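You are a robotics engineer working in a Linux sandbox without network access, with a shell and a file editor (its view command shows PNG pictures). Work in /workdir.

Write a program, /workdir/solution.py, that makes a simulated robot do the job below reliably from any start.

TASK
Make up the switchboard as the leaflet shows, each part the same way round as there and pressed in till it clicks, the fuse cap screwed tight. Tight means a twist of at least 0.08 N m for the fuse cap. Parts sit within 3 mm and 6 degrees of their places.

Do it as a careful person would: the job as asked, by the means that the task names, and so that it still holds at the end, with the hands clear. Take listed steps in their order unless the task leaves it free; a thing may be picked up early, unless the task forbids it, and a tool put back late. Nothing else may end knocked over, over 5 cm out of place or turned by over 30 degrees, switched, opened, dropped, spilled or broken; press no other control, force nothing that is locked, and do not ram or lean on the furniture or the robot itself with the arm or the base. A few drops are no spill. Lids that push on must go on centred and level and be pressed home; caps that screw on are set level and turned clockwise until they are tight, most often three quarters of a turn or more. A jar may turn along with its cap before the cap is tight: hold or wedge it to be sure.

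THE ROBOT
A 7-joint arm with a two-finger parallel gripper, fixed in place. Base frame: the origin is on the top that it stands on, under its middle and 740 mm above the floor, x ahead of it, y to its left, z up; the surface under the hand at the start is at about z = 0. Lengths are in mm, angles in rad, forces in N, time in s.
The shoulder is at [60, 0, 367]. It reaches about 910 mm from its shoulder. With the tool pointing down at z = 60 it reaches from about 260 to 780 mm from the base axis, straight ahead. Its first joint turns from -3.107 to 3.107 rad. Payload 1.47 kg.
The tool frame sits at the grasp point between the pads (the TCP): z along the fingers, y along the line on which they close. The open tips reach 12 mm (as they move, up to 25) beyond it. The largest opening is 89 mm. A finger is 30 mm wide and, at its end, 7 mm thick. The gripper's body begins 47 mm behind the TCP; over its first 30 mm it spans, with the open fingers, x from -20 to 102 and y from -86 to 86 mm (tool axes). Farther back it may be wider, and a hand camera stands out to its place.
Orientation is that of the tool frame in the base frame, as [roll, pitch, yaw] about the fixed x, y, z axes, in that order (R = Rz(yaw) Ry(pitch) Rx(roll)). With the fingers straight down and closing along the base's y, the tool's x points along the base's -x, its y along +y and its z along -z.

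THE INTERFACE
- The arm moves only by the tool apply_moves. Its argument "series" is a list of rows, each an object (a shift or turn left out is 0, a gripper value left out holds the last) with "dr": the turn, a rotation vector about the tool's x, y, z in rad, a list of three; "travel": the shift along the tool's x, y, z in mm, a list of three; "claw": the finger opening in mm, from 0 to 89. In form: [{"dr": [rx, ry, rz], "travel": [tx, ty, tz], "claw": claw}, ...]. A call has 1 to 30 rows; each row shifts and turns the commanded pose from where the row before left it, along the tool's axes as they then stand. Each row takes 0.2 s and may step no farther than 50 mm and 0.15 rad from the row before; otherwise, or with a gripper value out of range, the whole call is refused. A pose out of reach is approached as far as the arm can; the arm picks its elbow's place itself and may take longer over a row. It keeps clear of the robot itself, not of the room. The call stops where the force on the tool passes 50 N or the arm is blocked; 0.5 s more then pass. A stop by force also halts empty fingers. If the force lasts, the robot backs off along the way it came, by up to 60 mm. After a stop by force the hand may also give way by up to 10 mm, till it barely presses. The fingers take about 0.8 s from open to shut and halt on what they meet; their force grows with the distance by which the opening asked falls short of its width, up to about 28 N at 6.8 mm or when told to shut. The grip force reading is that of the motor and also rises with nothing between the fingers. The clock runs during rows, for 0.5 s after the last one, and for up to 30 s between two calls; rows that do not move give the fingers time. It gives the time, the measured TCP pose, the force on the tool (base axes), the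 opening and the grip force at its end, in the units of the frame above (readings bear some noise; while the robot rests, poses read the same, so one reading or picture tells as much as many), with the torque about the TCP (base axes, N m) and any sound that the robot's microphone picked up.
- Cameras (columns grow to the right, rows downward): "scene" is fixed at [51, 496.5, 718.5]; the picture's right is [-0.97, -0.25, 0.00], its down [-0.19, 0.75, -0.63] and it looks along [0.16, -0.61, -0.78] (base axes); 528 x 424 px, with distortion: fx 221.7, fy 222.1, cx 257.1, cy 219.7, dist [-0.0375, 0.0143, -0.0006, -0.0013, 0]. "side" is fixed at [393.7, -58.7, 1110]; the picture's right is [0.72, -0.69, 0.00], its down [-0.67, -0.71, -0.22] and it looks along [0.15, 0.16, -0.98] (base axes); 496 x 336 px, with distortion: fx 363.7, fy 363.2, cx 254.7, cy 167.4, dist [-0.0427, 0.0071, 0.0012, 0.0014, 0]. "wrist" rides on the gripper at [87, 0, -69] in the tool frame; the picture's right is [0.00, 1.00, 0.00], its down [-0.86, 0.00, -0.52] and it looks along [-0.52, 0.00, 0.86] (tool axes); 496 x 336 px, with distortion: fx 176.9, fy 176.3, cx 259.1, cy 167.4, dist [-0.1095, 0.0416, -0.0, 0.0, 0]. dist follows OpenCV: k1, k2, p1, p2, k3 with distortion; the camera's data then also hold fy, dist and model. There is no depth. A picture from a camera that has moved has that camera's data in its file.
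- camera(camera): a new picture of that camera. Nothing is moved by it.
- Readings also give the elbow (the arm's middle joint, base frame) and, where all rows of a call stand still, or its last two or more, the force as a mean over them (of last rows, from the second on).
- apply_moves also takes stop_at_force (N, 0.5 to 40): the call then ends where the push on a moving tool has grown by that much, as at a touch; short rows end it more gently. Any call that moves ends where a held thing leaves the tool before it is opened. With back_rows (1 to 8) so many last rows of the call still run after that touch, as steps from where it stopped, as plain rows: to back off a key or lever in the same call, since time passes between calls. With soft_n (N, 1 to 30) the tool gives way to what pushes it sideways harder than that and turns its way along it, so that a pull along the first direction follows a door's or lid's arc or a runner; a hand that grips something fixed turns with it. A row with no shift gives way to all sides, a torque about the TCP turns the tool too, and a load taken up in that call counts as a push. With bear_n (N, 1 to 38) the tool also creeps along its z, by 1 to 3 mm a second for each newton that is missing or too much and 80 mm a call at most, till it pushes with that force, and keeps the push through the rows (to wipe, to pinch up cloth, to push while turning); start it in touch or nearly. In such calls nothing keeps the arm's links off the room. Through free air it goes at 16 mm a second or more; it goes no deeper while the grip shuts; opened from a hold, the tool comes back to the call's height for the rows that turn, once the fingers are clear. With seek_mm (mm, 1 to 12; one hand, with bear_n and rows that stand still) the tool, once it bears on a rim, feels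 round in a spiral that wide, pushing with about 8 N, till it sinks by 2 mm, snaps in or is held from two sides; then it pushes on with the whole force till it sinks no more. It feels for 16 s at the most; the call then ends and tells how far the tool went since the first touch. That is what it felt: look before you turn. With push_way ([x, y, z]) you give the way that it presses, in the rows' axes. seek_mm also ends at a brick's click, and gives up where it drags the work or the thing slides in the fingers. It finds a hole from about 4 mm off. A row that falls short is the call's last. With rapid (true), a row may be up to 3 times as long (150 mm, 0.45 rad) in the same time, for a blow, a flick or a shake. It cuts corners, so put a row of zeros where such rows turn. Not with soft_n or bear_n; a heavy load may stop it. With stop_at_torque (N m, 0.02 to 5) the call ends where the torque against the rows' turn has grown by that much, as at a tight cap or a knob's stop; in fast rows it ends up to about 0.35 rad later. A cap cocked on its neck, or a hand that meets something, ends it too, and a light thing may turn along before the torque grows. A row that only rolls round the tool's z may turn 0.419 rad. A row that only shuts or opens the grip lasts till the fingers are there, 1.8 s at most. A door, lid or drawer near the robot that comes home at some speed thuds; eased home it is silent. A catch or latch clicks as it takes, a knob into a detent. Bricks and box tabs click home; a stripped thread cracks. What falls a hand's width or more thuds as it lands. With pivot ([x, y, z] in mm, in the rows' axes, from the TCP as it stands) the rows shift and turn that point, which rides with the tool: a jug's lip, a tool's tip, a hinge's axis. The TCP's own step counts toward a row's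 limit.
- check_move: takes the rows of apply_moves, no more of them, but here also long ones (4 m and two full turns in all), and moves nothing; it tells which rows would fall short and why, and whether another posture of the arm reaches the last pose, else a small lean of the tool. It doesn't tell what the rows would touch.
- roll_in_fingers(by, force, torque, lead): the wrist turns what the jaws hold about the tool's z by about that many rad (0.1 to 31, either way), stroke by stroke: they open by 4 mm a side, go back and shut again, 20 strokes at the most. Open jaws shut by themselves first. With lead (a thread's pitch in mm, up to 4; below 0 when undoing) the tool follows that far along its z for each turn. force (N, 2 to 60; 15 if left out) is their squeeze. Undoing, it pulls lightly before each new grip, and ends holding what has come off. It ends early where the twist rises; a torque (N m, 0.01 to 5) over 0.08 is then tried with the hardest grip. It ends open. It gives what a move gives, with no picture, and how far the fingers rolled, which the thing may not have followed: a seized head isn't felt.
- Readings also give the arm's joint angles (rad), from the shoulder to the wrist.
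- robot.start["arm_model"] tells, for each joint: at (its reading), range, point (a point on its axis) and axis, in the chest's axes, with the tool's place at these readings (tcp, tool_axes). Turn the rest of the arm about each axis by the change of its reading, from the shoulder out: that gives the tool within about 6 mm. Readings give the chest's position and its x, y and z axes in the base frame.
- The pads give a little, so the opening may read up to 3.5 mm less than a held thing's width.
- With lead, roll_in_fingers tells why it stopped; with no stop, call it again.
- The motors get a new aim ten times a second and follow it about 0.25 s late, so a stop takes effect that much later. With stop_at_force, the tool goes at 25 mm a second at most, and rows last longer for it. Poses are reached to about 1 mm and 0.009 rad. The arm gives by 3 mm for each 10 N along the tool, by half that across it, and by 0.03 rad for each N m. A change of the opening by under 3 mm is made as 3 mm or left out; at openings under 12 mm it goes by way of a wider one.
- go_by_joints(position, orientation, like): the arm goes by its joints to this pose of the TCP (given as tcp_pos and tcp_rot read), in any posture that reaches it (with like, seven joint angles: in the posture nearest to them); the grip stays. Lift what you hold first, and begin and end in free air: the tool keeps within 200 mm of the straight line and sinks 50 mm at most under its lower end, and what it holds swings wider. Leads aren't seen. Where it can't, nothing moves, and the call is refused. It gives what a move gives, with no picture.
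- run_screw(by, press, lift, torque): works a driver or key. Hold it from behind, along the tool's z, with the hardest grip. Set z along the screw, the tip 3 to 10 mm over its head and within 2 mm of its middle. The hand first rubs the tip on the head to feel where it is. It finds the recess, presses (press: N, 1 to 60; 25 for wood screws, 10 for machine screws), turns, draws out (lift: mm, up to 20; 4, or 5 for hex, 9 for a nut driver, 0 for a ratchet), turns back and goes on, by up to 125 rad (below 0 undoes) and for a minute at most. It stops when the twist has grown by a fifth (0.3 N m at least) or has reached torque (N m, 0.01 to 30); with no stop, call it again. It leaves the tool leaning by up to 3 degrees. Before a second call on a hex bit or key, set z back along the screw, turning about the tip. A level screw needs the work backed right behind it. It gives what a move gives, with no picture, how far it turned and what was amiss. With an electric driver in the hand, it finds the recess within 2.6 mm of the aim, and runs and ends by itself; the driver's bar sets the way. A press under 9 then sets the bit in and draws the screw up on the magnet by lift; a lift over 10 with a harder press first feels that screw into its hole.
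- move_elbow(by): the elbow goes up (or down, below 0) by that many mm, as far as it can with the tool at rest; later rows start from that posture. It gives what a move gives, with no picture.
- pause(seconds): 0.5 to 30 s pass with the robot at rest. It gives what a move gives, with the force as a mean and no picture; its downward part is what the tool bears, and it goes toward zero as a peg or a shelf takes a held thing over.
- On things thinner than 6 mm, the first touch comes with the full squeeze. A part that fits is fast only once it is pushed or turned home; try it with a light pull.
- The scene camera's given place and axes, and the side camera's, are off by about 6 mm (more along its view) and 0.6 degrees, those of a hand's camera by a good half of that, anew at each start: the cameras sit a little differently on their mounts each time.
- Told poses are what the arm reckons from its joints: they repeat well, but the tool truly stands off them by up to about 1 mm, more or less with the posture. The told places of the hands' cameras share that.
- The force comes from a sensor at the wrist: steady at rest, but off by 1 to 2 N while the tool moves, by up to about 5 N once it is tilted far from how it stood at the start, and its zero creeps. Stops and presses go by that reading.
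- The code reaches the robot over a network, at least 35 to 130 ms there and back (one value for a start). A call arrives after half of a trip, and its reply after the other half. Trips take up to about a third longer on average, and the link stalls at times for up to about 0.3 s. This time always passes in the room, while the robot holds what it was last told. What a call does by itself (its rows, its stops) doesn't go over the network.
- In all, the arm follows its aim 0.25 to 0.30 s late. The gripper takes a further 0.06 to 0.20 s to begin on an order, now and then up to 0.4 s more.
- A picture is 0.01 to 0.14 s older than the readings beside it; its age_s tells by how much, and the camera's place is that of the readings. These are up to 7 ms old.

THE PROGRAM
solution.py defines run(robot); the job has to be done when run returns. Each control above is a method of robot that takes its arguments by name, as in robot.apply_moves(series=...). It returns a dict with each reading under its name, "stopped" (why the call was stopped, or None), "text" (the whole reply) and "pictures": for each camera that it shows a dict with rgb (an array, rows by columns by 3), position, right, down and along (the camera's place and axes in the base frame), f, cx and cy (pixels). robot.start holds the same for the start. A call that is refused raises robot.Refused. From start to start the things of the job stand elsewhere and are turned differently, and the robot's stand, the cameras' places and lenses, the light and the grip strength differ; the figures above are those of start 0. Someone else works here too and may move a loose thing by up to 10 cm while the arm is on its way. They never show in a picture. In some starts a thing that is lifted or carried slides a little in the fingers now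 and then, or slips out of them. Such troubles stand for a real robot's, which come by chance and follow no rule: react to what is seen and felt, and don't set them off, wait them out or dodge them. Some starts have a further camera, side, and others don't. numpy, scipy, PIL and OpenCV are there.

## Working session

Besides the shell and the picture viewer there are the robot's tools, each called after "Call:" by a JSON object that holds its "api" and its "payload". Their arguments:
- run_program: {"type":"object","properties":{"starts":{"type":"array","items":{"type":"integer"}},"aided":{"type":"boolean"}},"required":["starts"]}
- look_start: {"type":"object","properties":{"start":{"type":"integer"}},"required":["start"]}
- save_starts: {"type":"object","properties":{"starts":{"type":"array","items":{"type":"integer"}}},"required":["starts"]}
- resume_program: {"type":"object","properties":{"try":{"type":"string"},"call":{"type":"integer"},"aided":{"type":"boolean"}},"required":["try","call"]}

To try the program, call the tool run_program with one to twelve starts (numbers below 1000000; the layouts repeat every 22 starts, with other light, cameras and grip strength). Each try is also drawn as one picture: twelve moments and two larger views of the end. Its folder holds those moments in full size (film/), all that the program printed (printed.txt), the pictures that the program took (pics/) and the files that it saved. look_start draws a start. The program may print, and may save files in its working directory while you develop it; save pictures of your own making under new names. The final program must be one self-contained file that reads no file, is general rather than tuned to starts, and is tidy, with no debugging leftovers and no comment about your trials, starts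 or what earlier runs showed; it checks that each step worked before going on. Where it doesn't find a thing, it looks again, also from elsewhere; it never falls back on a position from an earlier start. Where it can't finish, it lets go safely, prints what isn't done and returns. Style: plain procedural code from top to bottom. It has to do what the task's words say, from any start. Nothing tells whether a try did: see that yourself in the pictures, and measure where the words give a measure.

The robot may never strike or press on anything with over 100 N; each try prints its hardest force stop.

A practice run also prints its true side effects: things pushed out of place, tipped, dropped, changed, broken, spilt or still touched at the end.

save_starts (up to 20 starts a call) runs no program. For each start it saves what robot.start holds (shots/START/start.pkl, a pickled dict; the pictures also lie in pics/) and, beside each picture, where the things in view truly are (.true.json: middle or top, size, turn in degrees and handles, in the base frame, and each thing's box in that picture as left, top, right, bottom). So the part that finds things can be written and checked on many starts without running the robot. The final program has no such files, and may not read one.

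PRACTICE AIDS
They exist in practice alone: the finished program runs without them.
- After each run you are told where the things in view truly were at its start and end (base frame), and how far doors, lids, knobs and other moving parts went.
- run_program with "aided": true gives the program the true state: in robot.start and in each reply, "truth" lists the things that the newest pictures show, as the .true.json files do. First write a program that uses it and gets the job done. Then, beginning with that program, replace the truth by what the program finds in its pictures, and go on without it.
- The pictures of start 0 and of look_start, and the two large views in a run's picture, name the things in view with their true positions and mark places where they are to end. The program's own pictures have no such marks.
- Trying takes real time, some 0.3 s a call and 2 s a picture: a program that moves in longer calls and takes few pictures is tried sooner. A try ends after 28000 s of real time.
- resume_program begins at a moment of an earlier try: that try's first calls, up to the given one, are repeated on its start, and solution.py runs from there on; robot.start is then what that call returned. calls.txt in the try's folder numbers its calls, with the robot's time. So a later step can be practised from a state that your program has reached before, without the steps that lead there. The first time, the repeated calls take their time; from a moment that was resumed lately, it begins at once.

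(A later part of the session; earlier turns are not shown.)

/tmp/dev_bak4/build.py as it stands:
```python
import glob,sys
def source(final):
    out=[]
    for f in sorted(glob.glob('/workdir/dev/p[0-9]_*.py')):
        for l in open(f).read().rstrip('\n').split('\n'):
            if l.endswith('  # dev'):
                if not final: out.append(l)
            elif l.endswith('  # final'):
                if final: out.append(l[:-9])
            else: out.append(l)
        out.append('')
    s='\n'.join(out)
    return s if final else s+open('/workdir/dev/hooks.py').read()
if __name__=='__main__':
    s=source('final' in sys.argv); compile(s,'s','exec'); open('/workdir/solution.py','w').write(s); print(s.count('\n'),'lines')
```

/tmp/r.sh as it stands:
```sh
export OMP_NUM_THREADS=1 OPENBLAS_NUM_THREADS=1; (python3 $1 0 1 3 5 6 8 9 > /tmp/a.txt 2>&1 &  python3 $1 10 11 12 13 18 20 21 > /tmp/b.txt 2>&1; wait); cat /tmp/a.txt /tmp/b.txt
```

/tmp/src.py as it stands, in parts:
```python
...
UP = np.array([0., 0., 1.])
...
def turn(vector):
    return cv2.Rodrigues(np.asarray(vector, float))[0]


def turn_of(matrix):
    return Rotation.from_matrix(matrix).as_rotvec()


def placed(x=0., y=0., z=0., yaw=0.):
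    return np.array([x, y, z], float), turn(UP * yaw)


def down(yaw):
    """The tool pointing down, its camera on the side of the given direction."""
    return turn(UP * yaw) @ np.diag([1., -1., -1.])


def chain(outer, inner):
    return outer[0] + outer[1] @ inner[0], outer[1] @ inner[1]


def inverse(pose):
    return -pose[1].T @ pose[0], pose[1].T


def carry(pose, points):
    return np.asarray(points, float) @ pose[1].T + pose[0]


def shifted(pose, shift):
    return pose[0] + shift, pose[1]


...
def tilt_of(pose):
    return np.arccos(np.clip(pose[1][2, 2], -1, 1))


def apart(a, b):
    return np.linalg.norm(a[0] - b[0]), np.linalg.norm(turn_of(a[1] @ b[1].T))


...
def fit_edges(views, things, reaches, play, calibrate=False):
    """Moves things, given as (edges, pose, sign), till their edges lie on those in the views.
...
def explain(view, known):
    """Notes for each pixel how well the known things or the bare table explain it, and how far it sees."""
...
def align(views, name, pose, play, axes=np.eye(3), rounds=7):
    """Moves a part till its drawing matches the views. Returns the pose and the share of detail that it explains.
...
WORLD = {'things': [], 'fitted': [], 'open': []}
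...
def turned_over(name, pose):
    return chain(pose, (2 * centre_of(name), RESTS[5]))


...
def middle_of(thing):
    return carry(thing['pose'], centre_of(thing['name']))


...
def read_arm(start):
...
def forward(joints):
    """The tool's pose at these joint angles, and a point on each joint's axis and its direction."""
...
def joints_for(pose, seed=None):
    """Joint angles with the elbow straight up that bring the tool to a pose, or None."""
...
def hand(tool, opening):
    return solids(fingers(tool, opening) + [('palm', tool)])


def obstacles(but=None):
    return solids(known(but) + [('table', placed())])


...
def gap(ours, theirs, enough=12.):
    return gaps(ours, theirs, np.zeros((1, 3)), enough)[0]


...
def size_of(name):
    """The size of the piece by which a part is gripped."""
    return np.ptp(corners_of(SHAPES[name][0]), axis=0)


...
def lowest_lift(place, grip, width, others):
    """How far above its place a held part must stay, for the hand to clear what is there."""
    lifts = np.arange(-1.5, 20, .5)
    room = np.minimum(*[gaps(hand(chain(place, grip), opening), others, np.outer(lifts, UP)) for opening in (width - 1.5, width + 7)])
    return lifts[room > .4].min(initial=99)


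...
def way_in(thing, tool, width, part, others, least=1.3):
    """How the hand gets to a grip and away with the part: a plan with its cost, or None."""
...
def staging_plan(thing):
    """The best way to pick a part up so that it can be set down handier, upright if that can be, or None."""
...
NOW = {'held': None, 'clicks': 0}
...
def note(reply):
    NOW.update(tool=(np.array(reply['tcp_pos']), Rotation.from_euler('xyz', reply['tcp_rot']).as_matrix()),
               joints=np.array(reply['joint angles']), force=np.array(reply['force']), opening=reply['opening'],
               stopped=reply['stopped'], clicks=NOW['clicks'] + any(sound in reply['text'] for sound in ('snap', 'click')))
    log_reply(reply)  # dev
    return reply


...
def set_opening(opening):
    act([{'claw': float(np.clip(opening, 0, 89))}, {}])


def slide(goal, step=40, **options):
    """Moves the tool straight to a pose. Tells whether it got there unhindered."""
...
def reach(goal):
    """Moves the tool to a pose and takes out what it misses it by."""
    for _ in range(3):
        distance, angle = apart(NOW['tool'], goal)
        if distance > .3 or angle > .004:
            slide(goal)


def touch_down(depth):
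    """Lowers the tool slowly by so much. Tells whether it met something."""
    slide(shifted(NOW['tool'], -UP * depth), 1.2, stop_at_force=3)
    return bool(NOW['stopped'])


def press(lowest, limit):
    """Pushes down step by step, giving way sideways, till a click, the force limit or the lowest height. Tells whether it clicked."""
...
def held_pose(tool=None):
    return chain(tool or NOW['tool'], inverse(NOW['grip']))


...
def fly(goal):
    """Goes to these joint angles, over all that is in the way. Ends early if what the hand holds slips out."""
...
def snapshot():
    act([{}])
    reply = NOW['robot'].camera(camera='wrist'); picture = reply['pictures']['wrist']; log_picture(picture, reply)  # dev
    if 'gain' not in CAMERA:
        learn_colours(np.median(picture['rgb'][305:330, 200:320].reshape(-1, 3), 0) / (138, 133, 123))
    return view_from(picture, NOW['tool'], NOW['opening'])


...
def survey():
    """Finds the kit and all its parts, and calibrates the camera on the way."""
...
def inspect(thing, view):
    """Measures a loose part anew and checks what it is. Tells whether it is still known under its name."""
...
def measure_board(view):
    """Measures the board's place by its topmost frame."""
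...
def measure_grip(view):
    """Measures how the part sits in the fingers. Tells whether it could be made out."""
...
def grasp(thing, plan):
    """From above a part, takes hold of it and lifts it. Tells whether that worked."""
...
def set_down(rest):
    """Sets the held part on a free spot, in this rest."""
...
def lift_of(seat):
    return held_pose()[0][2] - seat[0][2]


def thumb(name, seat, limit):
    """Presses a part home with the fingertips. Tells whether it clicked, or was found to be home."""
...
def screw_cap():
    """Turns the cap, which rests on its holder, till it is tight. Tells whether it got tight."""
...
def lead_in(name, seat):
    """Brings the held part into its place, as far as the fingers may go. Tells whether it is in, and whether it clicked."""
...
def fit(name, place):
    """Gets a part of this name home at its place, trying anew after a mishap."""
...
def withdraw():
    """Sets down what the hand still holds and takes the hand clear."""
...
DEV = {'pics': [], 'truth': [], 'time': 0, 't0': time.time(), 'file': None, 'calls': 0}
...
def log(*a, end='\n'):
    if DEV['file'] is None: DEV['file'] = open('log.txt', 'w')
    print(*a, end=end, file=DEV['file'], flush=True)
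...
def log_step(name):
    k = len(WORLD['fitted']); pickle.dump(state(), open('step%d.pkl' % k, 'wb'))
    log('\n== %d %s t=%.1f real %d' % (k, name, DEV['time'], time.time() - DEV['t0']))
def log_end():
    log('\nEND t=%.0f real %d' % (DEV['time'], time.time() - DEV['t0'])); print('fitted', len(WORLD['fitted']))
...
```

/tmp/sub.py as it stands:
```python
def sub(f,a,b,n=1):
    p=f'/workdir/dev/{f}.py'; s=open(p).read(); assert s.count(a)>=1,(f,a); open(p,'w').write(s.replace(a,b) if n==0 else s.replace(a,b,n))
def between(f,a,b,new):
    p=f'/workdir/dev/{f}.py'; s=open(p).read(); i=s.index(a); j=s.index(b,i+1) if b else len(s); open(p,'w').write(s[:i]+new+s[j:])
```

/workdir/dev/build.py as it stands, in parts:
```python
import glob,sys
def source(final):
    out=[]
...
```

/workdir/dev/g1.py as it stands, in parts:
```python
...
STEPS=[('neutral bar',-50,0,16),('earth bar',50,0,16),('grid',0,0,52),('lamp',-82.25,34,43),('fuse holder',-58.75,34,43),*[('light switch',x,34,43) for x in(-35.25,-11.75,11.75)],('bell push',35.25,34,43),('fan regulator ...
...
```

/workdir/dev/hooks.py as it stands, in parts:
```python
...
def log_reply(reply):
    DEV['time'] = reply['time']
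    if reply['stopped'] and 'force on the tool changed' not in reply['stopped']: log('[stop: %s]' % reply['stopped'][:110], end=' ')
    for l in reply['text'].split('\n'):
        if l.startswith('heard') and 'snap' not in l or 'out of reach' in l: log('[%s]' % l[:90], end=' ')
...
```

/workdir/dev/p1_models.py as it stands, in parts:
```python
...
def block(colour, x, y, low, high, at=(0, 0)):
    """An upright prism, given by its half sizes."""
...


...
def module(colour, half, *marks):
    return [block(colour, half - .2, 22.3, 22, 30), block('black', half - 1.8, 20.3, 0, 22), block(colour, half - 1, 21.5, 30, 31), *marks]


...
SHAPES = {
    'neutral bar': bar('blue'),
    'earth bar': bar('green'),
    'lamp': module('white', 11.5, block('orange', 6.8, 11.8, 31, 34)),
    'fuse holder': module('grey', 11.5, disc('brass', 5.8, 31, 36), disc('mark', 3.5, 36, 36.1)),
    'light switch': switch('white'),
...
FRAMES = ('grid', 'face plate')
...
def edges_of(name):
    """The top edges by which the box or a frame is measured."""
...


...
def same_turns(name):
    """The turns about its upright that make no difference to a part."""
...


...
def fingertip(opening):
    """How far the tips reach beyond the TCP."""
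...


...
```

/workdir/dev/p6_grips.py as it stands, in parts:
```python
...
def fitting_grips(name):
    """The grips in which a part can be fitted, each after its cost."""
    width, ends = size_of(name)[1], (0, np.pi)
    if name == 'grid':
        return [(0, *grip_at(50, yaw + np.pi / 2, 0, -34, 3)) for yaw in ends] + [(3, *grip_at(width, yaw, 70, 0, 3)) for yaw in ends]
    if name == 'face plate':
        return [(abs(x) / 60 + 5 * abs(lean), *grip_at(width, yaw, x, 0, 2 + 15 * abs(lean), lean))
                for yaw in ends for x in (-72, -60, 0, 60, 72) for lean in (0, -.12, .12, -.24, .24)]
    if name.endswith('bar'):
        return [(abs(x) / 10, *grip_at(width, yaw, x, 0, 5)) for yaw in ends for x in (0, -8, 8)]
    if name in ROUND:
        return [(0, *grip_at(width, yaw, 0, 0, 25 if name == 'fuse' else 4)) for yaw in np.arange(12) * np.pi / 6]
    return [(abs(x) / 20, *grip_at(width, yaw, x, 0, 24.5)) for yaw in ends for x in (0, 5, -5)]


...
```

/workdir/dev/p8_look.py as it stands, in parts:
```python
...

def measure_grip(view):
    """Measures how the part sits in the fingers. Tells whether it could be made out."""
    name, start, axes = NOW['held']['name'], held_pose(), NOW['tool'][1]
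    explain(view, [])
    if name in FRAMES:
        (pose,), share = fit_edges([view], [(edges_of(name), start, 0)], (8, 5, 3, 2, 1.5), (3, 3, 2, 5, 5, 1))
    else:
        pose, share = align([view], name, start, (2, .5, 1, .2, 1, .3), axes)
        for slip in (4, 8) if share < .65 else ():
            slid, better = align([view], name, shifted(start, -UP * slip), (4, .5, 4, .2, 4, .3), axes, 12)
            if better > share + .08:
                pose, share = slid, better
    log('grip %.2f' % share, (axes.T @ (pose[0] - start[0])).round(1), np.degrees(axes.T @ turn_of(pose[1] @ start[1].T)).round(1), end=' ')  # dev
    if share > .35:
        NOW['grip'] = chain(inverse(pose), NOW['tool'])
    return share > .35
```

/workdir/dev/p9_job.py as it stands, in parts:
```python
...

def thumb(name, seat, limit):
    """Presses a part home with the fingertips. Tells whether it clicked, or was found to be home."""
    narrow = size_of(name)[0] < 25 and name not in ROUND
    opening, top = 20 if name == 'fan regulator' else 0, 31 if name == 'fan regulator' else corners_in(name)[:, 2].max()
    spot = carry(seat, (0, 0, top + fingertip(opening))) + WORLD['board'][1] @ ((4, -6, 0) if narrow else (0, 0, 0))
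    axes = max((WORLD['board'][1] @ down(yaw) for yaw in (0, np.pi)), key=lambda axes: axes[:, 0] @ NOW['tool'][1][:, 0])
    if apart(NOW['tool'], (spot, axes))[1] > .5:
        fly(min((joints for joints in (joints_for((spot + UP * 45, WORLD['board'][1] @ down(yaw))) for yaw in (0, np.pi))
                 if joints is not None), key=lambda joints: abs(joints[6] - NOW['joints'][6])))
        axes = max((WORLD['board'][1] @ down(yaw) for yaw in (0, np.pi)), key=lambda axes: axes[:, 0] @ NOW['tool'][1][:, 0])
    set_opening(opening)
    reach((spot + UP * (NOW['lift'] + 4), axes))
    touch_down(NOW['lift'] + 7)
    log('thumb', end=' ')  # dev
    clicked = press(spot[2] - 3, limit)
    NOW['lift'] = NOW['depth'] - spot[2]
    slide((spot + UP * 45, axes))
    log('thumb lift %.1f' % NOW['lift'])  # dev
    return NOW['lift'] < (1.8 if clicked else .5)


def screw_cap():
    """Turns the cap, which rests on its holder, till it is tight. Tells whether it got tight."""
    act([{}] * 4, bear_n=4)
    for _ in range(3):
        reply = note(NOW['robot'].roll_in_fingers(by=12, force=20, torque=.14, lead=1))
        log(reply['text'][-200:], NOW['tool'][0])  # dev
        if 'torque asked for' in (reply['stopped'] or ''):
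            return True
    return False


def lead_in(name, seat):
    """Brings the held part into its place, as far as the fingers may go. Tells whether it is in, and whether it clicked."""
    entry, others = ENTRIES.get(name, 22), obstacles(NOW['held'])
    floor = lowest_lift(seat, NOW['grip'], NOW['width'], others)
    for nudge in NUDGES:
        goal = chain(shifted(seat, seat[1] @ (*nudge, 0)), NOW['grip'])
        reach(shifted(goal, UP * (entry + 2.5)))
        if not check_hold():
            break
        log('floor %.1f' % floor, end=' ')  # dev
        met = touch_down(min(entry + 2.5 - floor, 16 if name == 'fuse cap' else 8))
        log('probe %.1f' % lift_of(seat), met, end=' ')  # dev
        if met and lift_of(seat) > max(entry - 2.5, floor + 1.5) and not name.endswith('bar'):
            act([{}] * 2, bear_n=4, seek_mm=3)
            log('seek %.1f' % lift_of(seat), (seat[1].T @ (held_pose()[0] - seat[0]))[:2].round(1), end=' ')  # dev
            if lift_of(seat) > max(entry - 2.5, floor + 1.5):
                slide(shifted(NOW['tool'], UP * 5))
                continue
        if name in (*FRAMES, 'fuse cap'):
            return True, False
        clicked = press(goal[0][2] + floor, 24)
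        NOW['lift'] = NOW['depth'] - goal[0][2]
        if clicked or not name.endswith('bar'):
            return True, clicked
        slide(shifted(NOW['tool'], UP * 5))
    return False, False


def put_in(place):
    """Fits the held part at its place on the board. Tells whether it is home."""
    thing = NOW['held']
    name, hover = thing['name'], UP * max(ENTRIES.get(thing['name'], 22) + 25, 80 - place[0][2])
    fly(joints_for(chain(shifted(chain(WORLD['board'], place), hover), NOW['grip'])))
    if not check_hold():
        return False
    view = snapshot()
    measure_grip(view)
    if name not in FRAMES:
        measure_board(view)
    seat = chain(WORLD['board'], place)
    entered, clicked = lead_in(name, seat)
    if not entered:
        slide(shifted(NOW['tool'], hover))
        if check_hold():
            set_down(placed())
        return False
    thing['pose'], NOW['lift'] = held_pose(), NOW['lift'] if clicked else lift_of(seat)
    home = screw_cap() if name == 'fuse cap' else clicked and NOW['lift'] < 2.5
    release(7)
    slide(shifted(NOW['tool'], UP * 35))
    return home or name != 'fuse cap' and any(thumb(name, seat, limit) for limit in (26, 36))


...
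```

```bash
cd /workdir; python3 - <<'E'
exec(open('/tmp/sub.py').read())
sub('p1_models',"return [block(colour, half - .2, 22.3, 22, 30), block('black', half - 1.8, 20.3, 0, 22), block(colour, half - 1, 21.5, 30, 31), *marks]","return [block(colour, half, 22.5, 22, 31), block('black', half - 1.8, 20.3, 0, 22), *marks]")
between('p8_look','def measure_grip(view):',None,'''def measure_grip(view):
    """Checks whether the part has slid in the fingers, and notes how it sits now. Tells whether it could be made out."""
    name, start, axes = NOW['held']['name'], held_pose(), NOW['tool'][1]
    explain(view, [])
    if name in FRAMES:
        (pose,), share = fit_edges([view], [(edges_of(name), start, 0)], (8, 5, 3, 2, 1.5), (3, 3, 2, 5, 5, 1))
        slid = share > .4 and (apart(pose, start)[0] > 2.5 or apart(pose, start)[1] > .012)
        before = share  # dev
    else:
        before = align([view], name, start, (.5, .5, .4, .1, .1, .2), axes, 4)[1]
        guesses = [shifted(start, shift) for shift in (0 * UP, -4 * UP, -8 * UP, 5 * axes[:, 0], -5 * axes[:, 0])]
        pose, share = max((align([view], name, guess, (2, .5, 4, .2, 3, .3), axes, 10) for guess in guesses[:1 if before > .5 else 5]),
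                          key=lambda fit: fit[1])
        slid = share > max(before + .2, .4)
    log('grip %.2f %.2f' % (before, share), 'SLID' * bool(slid), (axes.T @ (pose[0] - start[0])).round(1), np.degrees(axes.T @ turn_of(pose[1] @ start[1].T)).round(0), end=' ')  # dev
    if slid:
        NOW['grip'] = chain(inverse(pose), NOW['tool'])
    return share > .15
''')
sub('p6_grips',"abs(x) / 60 + 5 * abs(lean)","abs(x) / 150 + 5 * abs(lean)")
between('p9_job','def thumb(','def screw_cap','''def thumb(name, seat, limit):
    """Presses a part home with the fingertips, beside any stem or raised end. Tells whether it is home."""
    opening, aside = 20 if name == 'fan regulator' else 0, (4, -6, 0) if size_of(name)[0] == 23 else (0, 0, 0)
    top = max(high for _, outline, _, high in SHAPES[name][:1 if opening else None] if outline[:, 1].min() < 1)
    spot = carry(seat, (0, 0, top + fingertip(opening))) + WORLD['board'][1] @ aside
    postures = [joints_for((spot + UP * 45, WORLD['board'][1] @ down(yaw))) for yaw in (0, np.pi)]
    joints = min((joints for joints in postures if joints is not None), key=lambda joints: abs(joints[6] - NOW['joints'][6]))
    axes = forward(joints)[0][1]
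    if apart(NOW['tool'], (spot, axes))[1] > .5:
        fly(joints)
    set_opening(opening)
    reach((spot + UP * (NOW['lift'] + 4), axes))
    touch_down(NOW['lift'] + 7)
    log('thumb', end=' ')  # dev
    clicked = press(spot[2] - 3, limit)
    NOW['lift'] = NOW['depth'] - spot[2]
    slide((spot + UP * 45, axes))
    log('thumb lift %.1f' % NOW['lift'])  # dev
    return NOW['lift'] < (1.8 if clicked else .6)


''')
sub('p9_job',"""    floor = lowest_lift(seat, NOW['grip'], NOW['width'], others)
""","""    floor, clicks = lowest_lift(seat, NOW['grip'], NOW['width'], others), NOW['clicks']
""")
sub('p9_job',"""        if name in (*FRAMES, 'fuse cap'):
            return True, False
        clicked = press(goal[0][2] + floor, 24)
        NOW['lift'] = NOW['depth'] - goal[0][2]
""","""        NOW['lift'] = lift_of(seat)
        if name not in (*FRAMES, 'knob', 'fuse cap') and NOW['clicks'] == clicks:
            press(goal[0][2] + floor, 5 if name == 'fuse' else 24)
            NOW['lift'] = NOW['depth'] - goal[0][2]
        clicked = NOW['clicks'] > clicks
""")
sub('p9_job',"""    thing['pose'], NOW['lift'] = held_pose(), NOW['lift'] if clicked else lift_of(seat)
    home = screw_cap() if name == 'fuse cap' else clicked and NOW['lift'] < 2.5
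""","""    thing['pose'] = held_pose()
    home = screw_cap() if name == 'fuse cap' else (clicked or name == 'fuse') and NOW['lift'] < 2.5
""")
sub('p9_job',"for limit in (26, 36))","for limit in ((6,) if name == 'fuse' else (26, 36)))")
sub('p9_job',"""    measure_grip(view)
    if name not in FRAMES:
        measure_board(view)
    seat = chain(WORLD['board'], place)
    entered, clicked = lead_in(name, seat)
""","""    seen = measure_grip(view)
    if name not in FRAMES:
        measure_board(view)
    seat = chain(WORLD['board'], place)
    entered, clicked = lead_in(name, seat) if seen or name in (*FRAMES, 'fuse') else (False, False)
""")
sub('p9_job',"log(reply['text'][-200:], NOW['tool'][0])","log(reply['text'].split('fingers rolled')[-1].replace('\\n', ' '), NOW['tool'][0])")
sub('hooks',"not in reply['stopped']: log(","not in reply['stopped'] and 'it sank' not in reply['stopped']: log(")
E
cat > dev/extra.py <<'E'

def run(robot):
    NOW['robot'] = robot; note(robot.start); read_arm(robot.start)
    WORLD['open'] = [name for name, *_ in STEPS]
    survey()
    try:
      for thing in [t for t in WORLD['things'] if tilt_of(t['pose']) > .15]:
        name = thing['name']; log_step(name)
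        if name == 'fuse cap':
            for side in (1, -1):
                way = thing['pose'][1][:, 2] * side
                for lean in (.3, 0):
                    axes = turn(UP * np.arctan2(way[1], way[0])) @ turn((0, lean, 0)) @ down(0)
                    j = joints_for((middle_of(thing) - axes[:, 2] * 70, axes))
                    if j is not None and gap(hand(forward(j)[0], 89), obstacles(), 25) > 10:
                        fly(j); snapshot(); log('end', side, lean); break
        for rep in range(4 if name == 'fuse cap' else 3):
            if not any(t is thing for t in WORLD['things']): log('not known'); break
            if tilt_of(thing['pose']) < .1:
                if name != 'fuse cap' or DEV.get('flipped'): break
                DEV['flipped'] = 1; thing['pose'] = turned_over(name, thing['pose'])
            plan = staging_plan(thing)
            if not plan: log('no plan'); break
            log('stage cost %.1f lean %d open %d rest tilt %d' % (plan['cost'], np.degrees(np.arccos(-plan['tool'][1][2, 2].clip(-1, 1))), plan['opening'], np.degrees(tilt_of(plan['rest']))))
            before = thing['pose']; fly(plan['hover']); set_opening(plan['opening'])
            if not inspect(thing, snapshot()): continue
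            if name == 'fuse cap' and thing['pose'][1][:, 2] @ before[1][:, 2] < 0:
                thing['pose'] = turned_over(name, thing['pose']); thing['pose'] = min((chain(thing['pose'], placed(yaw=s)) for s in same_turns(name)), key=lambda p: apart(p, before)[1])
            tool = chain(chain(thing['pose'], inverse(before)), plan['tool']); distance, angle = apart(tool, plan['tool'])
            fresh = distance < 8 and angle < .2 and way_in(thing, tool, plan['width'], chain(tool, inverse(plan['grip'])), obstacles(thing), .5)
            if fresh and grasp(thing, {**plan, 'tool': tool, 'way': fresh['way']}):
                want = plan['rest'][1][2, 2]; set_down(plan['rest'])
    except (RuntimeError, robot.Refused) as e: print('stopped', e)
    withdraw(); log_end()
E
python3 dev/build.py extra; export OMP_NUM_THREADS=1 OPENBLAS_NUM_THREADS=1; cat dev/g1.py; bash /tmp/r.sh dev/g1.py | cut -c1-260
```

```text
1719 lines
exec(open('/workdir/dev/lib.py').read())
STEPS=[('neutral bar',-50,0,16),('earth bar',50,0,16),('grid',0,0,52),('lamp',-82.25,34,43),('fuse holder',-58.75,34,43),*[('light switch',x,34,43) for x in(-35.25,-11.75,11.75)],('bell push',35.25,34,43),('fan regulator',70.5,34,43),('socket',-70.5,-34,43),('socket',0,-34,43),('charger',70.5,-34,43),('power switch',-35.25,-34,43),('power switch',35.25,-34,43),('face plate',0,0,65.5),('fuse',-58.75,34,56),('knob',70.5,34,75),('fuse cap',-58.75,34,76)]
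def lean(t): return np.degrees(np.arccos(-t[1][2,2].clip(-1,1)))
for i in map(int,sys.argv[1:]):
    WORLD.update(pickle.load(open(f'dev/world{i}.pkl','rb'))); read_arm(pickle.load(open(f'shots/{i}/start.pkl','rb'))); WORLD['fitted']=[]
    print('==',i); out=[]
    for name,x,y,z in STEPS:
        th=[t for t in WORLD['things'] if t['name']==name]
        if not th: print('  missing',name); continue
        th=th[0]
        for k in range(3):
            t=time.time(); p=fitting_plan(th,placed(x,y,z))
            if p: 
                out.append('%s %.1f'%(name[:5],p['cost'])); break
            t1=time.time(); p=staging_plan(th); c=middle_of(th)
            if not p: print('  NO PLAN',name,carry(inverse(WORLD['kit']),c).round(),'r%d tilt%d %.1fs'%(bearing(c)[1],np.degrees(tilt_of(th['pose'])),time.time()-t1)); break
            d=set_down_plan(th,p['grip'],p['width'],p['rest'],free_spots(th),obstacles(th))
            print('  stage',name,carry(inverse(WORLD['kit']),c).round(),'r%d tilt%d cost %.1f w%d o%d lean %d -> %d rest %d at'%(bearing(c)[1],np.degrees(tilt_of(th['pose'])),p['cost'],p['width'],p['opening'],lean(p['tool']),lean(d['tool']),np.degrees(tilt_of(d['part']))),carry(inverse(WORLD['kit']),d['part'][0]).round(),'sl',(p['grip'][1].T@(p['grip'][0]-corners_of(SHAPES[name][0]).mean(0))+UP*fingertip(p['width']))[::2].round(1),'%.1f %.1fs'%(t1-t,time.time()-t1))
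            q=d['part']; th['pose']=placed(*q[0],yaw_of(q)) if tilt_of(q)<.3 else q
        WORLD['things'].remove(th) if 0 else WORLD.update(things=[t for t in WORLD['things'] if t is not th]); WORLD['fitted'].append((name,placed(x,y,z)))
    print('  ',*out)
== 0
  stage bell push [271.   5.  28.] r734 tilt0 cost 0.3 w45 o62 lean 9 -> 9 rest 0 at [  40. -165.   -0.] sl [0.  9.2] 0.1 0.4s
  stage power switch [366.   9.  28.] r826 tilt0 cost 1.0 w23 o40 lean 55 -> 54 rest 0 at [  40. -230.   -0.] sl [0.  9.2] 0.0 1.2s
  stage knob [-320.  -73.   20.] r178 tilt0 cost 1.8 w29 o57 lean 18 -> 18 rest 0 at [  20. -165.   -0.] sl [-8.   1.8] 0.0 2.8s
  stage fuse cap [ 377. -132.    9.] r810 tilt0 cost 4.9 w18 o46 lean 27 -> 27 rest 0 at [  40. -200.   -0.] sl [14.  -4.5] 0.0 2.2s
   neutr -0.3 earth -0.2 grid -0.2 lamp -0.2 fuse  -0.0 light -0.0 light 0.2 light 0.1 bell  -0.0 fan r 0.3 socke -0.2 socke -0.3 charg -0.3 power 2.0 power 2.2 face  2.3 fuse -0.3 knob -0.3 fuse  -0.2
== 1
  stage fan regulator [-247.  -73.   28.] r211 tilt0 cost 0.3 w45 o62 lean 9 -> 9 rest 0 at [-100.  130.   12.] sl [0.  9.2] 0.0 0.6s
  stage power switch [361.  -5.  27.] r788 tilt0 cost 0.5 w45 o62 lean 27 -> 27 rest 0 at [  60. -165.   -0.] sl [0.  9.2] 0.1 0.6s
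  stage knob [-320.  -73.   19.] r167 tilt0 cost 1.9 w29 o57 lean 18 -> 18 rest 0 at [  60. -230.   -0.] sl [-10.    1.8] 0.1 4.4s
   neutr -0.2 earth -0.2 grid -0.2 lamp -0.2 fuse  -0.0 light -0.0 light 0.1 light 0.0 bell  0.0 fan r -0.2 socke -0.3 socke -0.1 charg -0.3 power 2.0 power 2.2 face  2.3 fuse -0.3 knob -0.3 fuse  -0.2
== 3
  stage lamp [-289.   18.   28.] r227 tilt0 cost 0.3 w23 o40 lean 9 -> 9 rest 0 at [-80. 130.  12.] sl [0.  9.2] 0.1 0.8s
  stage light switch [-352.   14.   28.] r218 tilt0 cost 0.3 w45 o62 lean 9 -> 9 rest 0 at [-80. 130.  12.] sl [-0.   9.2] 0.1 0.4s
  stage fan regulator [-247.  -73.   28.] r160 tilt0 cost 0.5 w46 o63 lean 18 -> 18 rest 0 at [ 120. -200.    0.] sl [-0.   9.2] 0.0 0.6s
  stage socket [-170.  -73.   28.] r214 tilt0 cost 0.3 w45 o62 lean 9 -> 9 rest 0 at [ 120. -200.    0.] sl [0.  9.3] 0.1 0.5s
  missing power switch
  stage knob [-320.  -73.   20.] r132 tilt0 cost 2.0 w29 o57 lean 27 -> 27 rest 0 at [ 120. -165.    0.] sl [-12.   3.] 0.0 3.8s
  stage fuse cap [ 350. -127.    9.] r693 tilt0 cost 1.3 w18 o35 lean 0 -> 0 rest 0 at [ 120. -165.    0.] sl [-8.   5.5] 0.0 1.4s
   neutr -0.2 earth -0.3 grid -0.2 lamp -0.2 fuse  -0.0 light 0.0 light -0.0 light -0.0 bell  0.0 fan r -0.2 socke -0.3 socke -0.2 charg 0.7 power 2.2 face  2.3 fuse -0.3 knob -0.3 fuse  -0.2
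== 5
  stage power switch [370.  14.  27.] r802 tilt0 cost 0.6 w23 o40 lean 36 -> 36 rest 0 at [  60. -165.   -0.] sl [-0.   9.2] 0.1 0.6s
  stage knob [-320.  -73.   19.] r167 tilt0 cost 1.9 w29 o57 lean 18 -> 18 rest 0 at [  60. -230.   -0.] sl [-10.    1.8] 0.1 4.3s
  stage fuse cap [ 409. -125.    9.] r811 tilt85 cost 2.9 w18 o46 lean 55 -> 18 rest 11 at [  62. -166.    2.] sl [8.  0.5] 0.0 0.9s
   neutr -0.2 earth -0.3 grid -0.2 lamp -0.2 fuse  0.0 light 0.0 light 0.2 light -0.0 bell  -0.0 fan r -0.2 socke -0.2 socke -0.3 charg -0.3 power 2.0 power 2.1 face  2.3 fuse -0.3 knob -0.3 fuse  -0.2
== 6
  stage power switch [324.   5.  28.] r756 tilt0 cost 0.4 w45 o62 lean 18 -> 18 rest 0 at [  60. -200.   -0.] sl [-0.   9.2] 0.1 0.7s
  stage knob [-320.  -73.   19.] r168 tilt0 cost 1.9 w29 o57 lean 18 -> 18 rest 0 at [  60. -230.   -0.] sl [-10.    1.7] 0.1 3.8s
  stage fuse cap [ 343. -136.    9.] r745 tilt0 cost 1.9 w18 o35 lean 36 -> 36 rest 0 at [  60. -165.   -0.] sl [-10.    1.8] 0.0 2.1s
   neutr -0.0 earth -0.3 grid -0.2 lamp -0.2 fuse  0.2 light 0.0 light -0.0 light 0.3 bell  0.0 fan r -0.1 socke -0.1 socke -0.0 charg -0.2 power 2.0 power 2.0 face  2.3 fuse -0.3 knob -0.3 fuse  -0.2
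== 8
  stage neutral bar [-53. 174.  21.] r540 tilt0 cost 0.6 w12 o22 lean 0 -> 0 rest 0 at [-80. 130.  12.] sl [-14.    1.8] 0.0 0.6s
  stage power switch [372.  26.  28.] r837 tilt0 cost 1.4 w23 o40 lean 45 -> 45 rest 0 at [  20. -165.    0.] sl [-14.   11.8] 0.0 1.4s
  stage knob [-320.  -72.   20.] r179 tilt0 cost 1.8 w29 o57 lean 18 -> 18 rest 0 at [  20. -165.    0.] sl [-10.    1.8] 0.0 2.5s
  stage fuse cap [ 221. -133.    9.] r656 tilt0 cost 1.2 w18 o46 lean 0 -> 0 rest 0 at [  40. -200.    0.] sl [-4.   5.5] 0.0 1.1s
   neutr -0.3 earth 0.1 grid -0.2 lamp -0.2 fuse  -0.0 light 0.2 light 0.5 light 0.2 bell  0.1 fan r 0.2 socke 0.4 socke -0.2 charg -0.2 power 2.0 power 2.0 face  2.3 fuse -0.3 knob -0.3 fuse  -0.2
== 9
  stage lamp [-271.    5.   28.] r228 tilt0 cost 0.3 w23 o40 lean 9 -> 9 rest 0 at [-60. 130.  12.] sl [-0.   9.2] 0.1 0.7s
  stage light switch [-324.    5.   28.] r227 tilt0 cost 0.3 w23 o40 lean 9 -> 9 rest 0 at [-60. 130.  12.] sl [0.  9.3] 0.1 0.7s
  stage fan regulator [-247.  -73.   28.] r156 tilt0 cost 0.4 w46 o63 lean 27 -> 27 rest 0 at [ 160. -200.    0.] sl [-0.   9.2] 0.0 0.8s
  stage socket [-170.  -73.   28.] r195 tilt0 cost 0.4 w45 o62 lean 18 -> 18 rest 0 at [ 160. -165.    0.] sl [-0.   6.8] 0.0 0.7s
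  stage power switch [407.   0.  20.] r738 tilt23 cost 0.5 w23 o40 lean 23 -> 36 rest 0 at [ 160. -165.    0.] sl [0.  9.3] 0.0 0.5s
  stage knob [-320.  -73.   19.] r149 tilt0 cost 1.9 w29 o46 lean 27 -> 27 rest 0 at [ 160. -165.    0.] sl [-10.    1.8] 0.0 2.7s
   neutr -0.2 earth -0.1 grid -0.3 lamp -0.1 fuse  0.0 light -0.0 light 0.9 light 0.1 bell  -0.0 fan r -0.2 socke -0.1 socke -0.2 charg -0.3 power 2.3 power 2.0 face  2.3 fuse -0.3 knob -0.3 fuse  -0.2
== 10
  stage lamp [-271.    5.   28.] r227 tilt0 cost 0.3 w23 o40 lean 9 -> 9 rest 0 at [-60. 130.  12.] sl [-0.   9.3] 0.1 0.7s
  stage light switch [-324.    5.   28.] r227 tilt0 cost 0.3 w23 o40 lean 9 -> 9 rest 0 at [-60. 130.  12.] sl [-0.   9.2] 0.1 0.7s
  stage socket [-170.  -73.   28.] r194 tilt0 cost 0.3 w45 o62 lean 18 -> 18 rest 0 at [ 160. -165.   -0.] sl [-0.   9.2] 0.0 0.8s
  stage socket [406. -85.  25.] r715 tilt18 cost 0.4 w45 o62 lean 20 -> 33 rest 0 at [ 160. -165.   -0.] sl [0.  9.2] 0.0 0.5s
  stage knob [-320.  -73.   20.] r149 tilt0 cost 2.0 w29 o57 lean 36 -> 36 rest 0 at [ 160. -165.   -0.] sl [-12.   3.] 0.0 3.1s
   neutr -0.2 earth -0.3 grid -0.3 lamp -0.1 fuse  0.0 light 0.1 light 0.1 light 0.2 bell  0.2 fan r -0.1 socke -0.2 socke -0.1 charg 0.4 power 2.3 power 2.1 face  2.3 fuse -0.3 knob -0.3 fuse  -0.2
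== 11
  stage lamp [433. -44.  11.] r788 tilt79 cost 6.1 w45 o73 lean 45 -> 34 rest 90 at [ 115. -215.   11.] sl [8.  5.5] 0.0 0.8s
  stage lamp [ 120. -230.   11.] r459 tilt90 cost 0.8 w45 o62 lean 27 -> 62 rest 0 at [ 120. -230.    0.] sl [-6.   4.2] 0.0 1.2s
  stage light switch [-324.    5.   28.] r209 tilt0 cost 0.4 w23 o40 lean 9 -> 9 rest 0 at [-80. 130.  12.] sl [0.  9.2] 0.0 0.4s
  stage fan regulator [-164.  -65.   28.] r223 tilt0 cost 0.3 w46 o63 lean 9 -> 9 rest 0 at [ 120. -230.    0.] sl [0.  9.3] 0.1 0.8s
  missing power switch
  stage knob [-321.  -73.   20.] r131 tilt0 cost 1.9 w29 o57 lean 27 -> 27 rest 0 at [ 120. -165.    0.] sl [-12.   3.] 0.1 4.0s
  stage fuse cap [ 315. -127.   10.] r659 tilt89 cost 5.0 w18 o46 lean 0 -> 36 rest 90 at [ 125. -173.    9.] sl [ 0.  -5.8] 0.0 1.2s
  stage fuse cap [ 120. -165.    9.] r460 tilt90 cost 2.5 w18 o46 lean 0 -> 61 rest 28 at [ 122. -169.    5.] sl [8.  5.5] 0.0 1.5s
  stage fuse cap [ 120. -165.   12.] r460 tilt28 cost 1.4 w18 o46 lean 9 -> 19 rest 0 at [ 120. -165.    0.] sl [-8.   4.2] 0.0 1.7s
   neutr -0.3 earth -0.2 grid -0.2 lamp -0.2 fuse  -0.0 light 0.1 light -0.0 light 0.1 bell  0.0 fan r -0.1 socke -0.1 socke -0.1 charg -0.2 power 2.2 face  2.3 fuse -0.3 knob -0.3
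== 12
  stage socket [300. -68.  28.] r195 tilt0 cost 0.3 w45 o62 lean 18 -> 18 rest 0 at [ 80. 130.  12.] sl [-0.   9.2] 0.0 0.7s
  stage fuse cap [ 229. -128.    9.] r152 tilt0 cost 5.2 w18 o46 lean 36 -> 36 rest 0 at [-140. -165.   -0.] sl [-14.   -4.5] 0.0 3.3s
   neutr -0.0 earth -0.2 grid -0.2 lamp -0.3 fuse  0.1 light 0.0 light 0.4 light -0.0 bell  0.1 fan r -0.2 socke -0.2 socke -0.1 charg -0.2 power 2.0 power 2.2 face  2.3 fuse -0.3 knob -0.3 fuse  -0.2
== 13
  stage light switch [-438.   30.    9.] r256 tilt82 cost 1.1 w45 o62 lean 2 -> 70 rest 11 at [-280.  133.   14.] sl [2.  5.5] 0.0 0.7s
  stage power switch [324.   6.  27.] r755 tilt0 cost 0.4 w45 o62 lean 18 -> 18 rest 0 at [  60. -200.    0.] sl [-0.   9.2] 0.0 0.7s
  stage knob [-229.  -72.   20.] r224 tilt0 cost 1.6 w29 o57 lean 9 -> 9 rest 0 at [  60. -165.    0.] sl [-10.   3.] 0.2 3.9s
  stage fuse cap [ 332. -104.   21.] r737 tilt0 cost 1.3 w18 o46 lean 9 -> 9 rest 0 at [  60. -165.    0.] sl [8.  4.2] 0.1 1.4s
   neutr -0.2 earth 0.4 grid -0.2 lamp -0.2 fuse  0.0 light -0.0 light 0.0 light -0.0 bell  -0.0 fan r 0.3 socke -0.3 socke -0.2 charg -0.2 power 2.1 power 2.0 face  2.3 fuse -0.3 knob -0.3 fuse  -0.2
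== 18
  stage neutral bar [31. 99. 21.] r496 tilt0 cost 0.8 w60 o88 lean 0 -> 0 rest 0 at [ 100. -165.   -0.] sl [-10.    1.8] 0.0 0.9s
  stage fuse holder [150. -15.  28.] r539 tilt0 cost 0.3 w23 o40 lean 0 -> 0 rest 0 at [ 100. -165.   -0.] sl [-0.   9.2] 0.0 0.3s
  stage light switch [-324.    6.   28.] r228 tilt0 cost 0.3 w23 o40 lean 9 -> 9 rest 0 at [-240.  130.   12.] sl [-0.   9.3] 0.1 0.5s
  stage fan regulator [-247.  -73.   28.] r179 tilt0 cost 0.4 w45 o62 lean 18 -> 18 rest 0 at [-60. 130.  12.] sl [0.  9.2] 0.0 0.8s
  stage power switch [358.   1.  27.] r740 tilt0 cost 0.3 w45 o62 lean 9 -> 9 rest 0 at [ 120. -165.   -0.] sl [0.  9.2] 0.0 0.4s
  stage knob [-320.  -72.   19.] r151 tilt0 cost 1.9 w29 o57 lean 27 -> 27 rest 0 at [ 100. -165.   -0.] sl [-12.    1.8] 0.0 3.4s
   neutr -0.2 earth -0.2 grid -0.2 lamp 0.0 fuse  0.0 light 0.1 light -0.0 light 0.4 bell  -0.0 fan r -0.2 socke -0.1 socke 0.3 charg -0.3 power 2.0 power 2.2 face  2.3 fuse -0.3 knob -0.3 fuse  -0.2
== 20
  stage earth bar [-48. 174.  21.] r466 tilt0 cost 0.6 w12 o40 lean 9 -> 9 rest 0 at [-60. 130.  12.] sl [4.  0.5] 0.0 0.7s
  stage lamp [-271.    5.   28.] r227 tilt0 cost 0.3 w23 o40 lean 9 -> 9 rest 0 at [-60. 130.  12.] sl [-0.   9.2] 0.1 0.5s
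  stage fan regulator [-247.  -73.   28.] r156 tilt0 cost 0.4 w46 o63 lean 27 -> 27 rest 0 at [ 160. -165.    0.] sl [-0.   9.2] 0.0 0.8s
  stage socket [-170.  -73.   28.] r194 tilt0 cost 0.3 w46 o63 lean 18 -> 18 rest 0 at [ 160. -165.    0.] sl [-0.   9.2] 0.0 0.6s
  stage knob [-320.  -72.   20.] r149 tilt0 cost 1.9 w29 o46 lean 27 -> 27 rest 0 at [ 160. -165.    0.] sl [-10.    1.8] 0.0 2.7s
   neutr -0.2 earth -0.3 grid -0.3 lamp -0.1 fuse  0.0 light -0.0 light 0.5 light 0.1 bell  0.2 fan r -0.2 socke -0.1 socke -0.2 charg -0.2 power 2.3 power 2.0 face  2.3 fuse -0.3 knob -0.3 fuse  -0.1
== 21
  stage bell push [271.   5.  28.] r750 tilt0 cost 0.4 w45 o62 lean 18 -> 18 rest 0 at [  20. -165.    0.] sl [0.  9.3] 0.0 0.4s
  stage power switch [324.   6.  28.] r800 tilt0 cost 0.5 w45 o62 lean 27 -> 27 rest 0 at [  20. -165.    0.] sl [-0.   9.2] 0.0 0.5s
  stage knob [-320.  -73.   20.] r220 tilt0 cost 1.7 w29 o57 lean 9 -> 9 rest 0 at [-240.  130.   12.] sl [-2.   1.7] 0.0 2.4s
  stage fuse cap [ 304. -169.    9.] r740 tilt0 cost 1.5 w18 o46 lean 18 -> 18 rest 0 at [  20. -165.    0.] sl [-10.    4.2] 0.1 1.5s
   neutr -0.2 earth -0.1 grid -0.2 lamp -0.2 fuse  0.0 light 0.0 light -0.0 light 0.1 bell  -0.0 fan r -0.2 socke -0.2 socke -0.3 charg -0.3 power 2.0 power 2.0 face  3.0 fuse -0.3 knob -0.3 fuse  -0.2
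```

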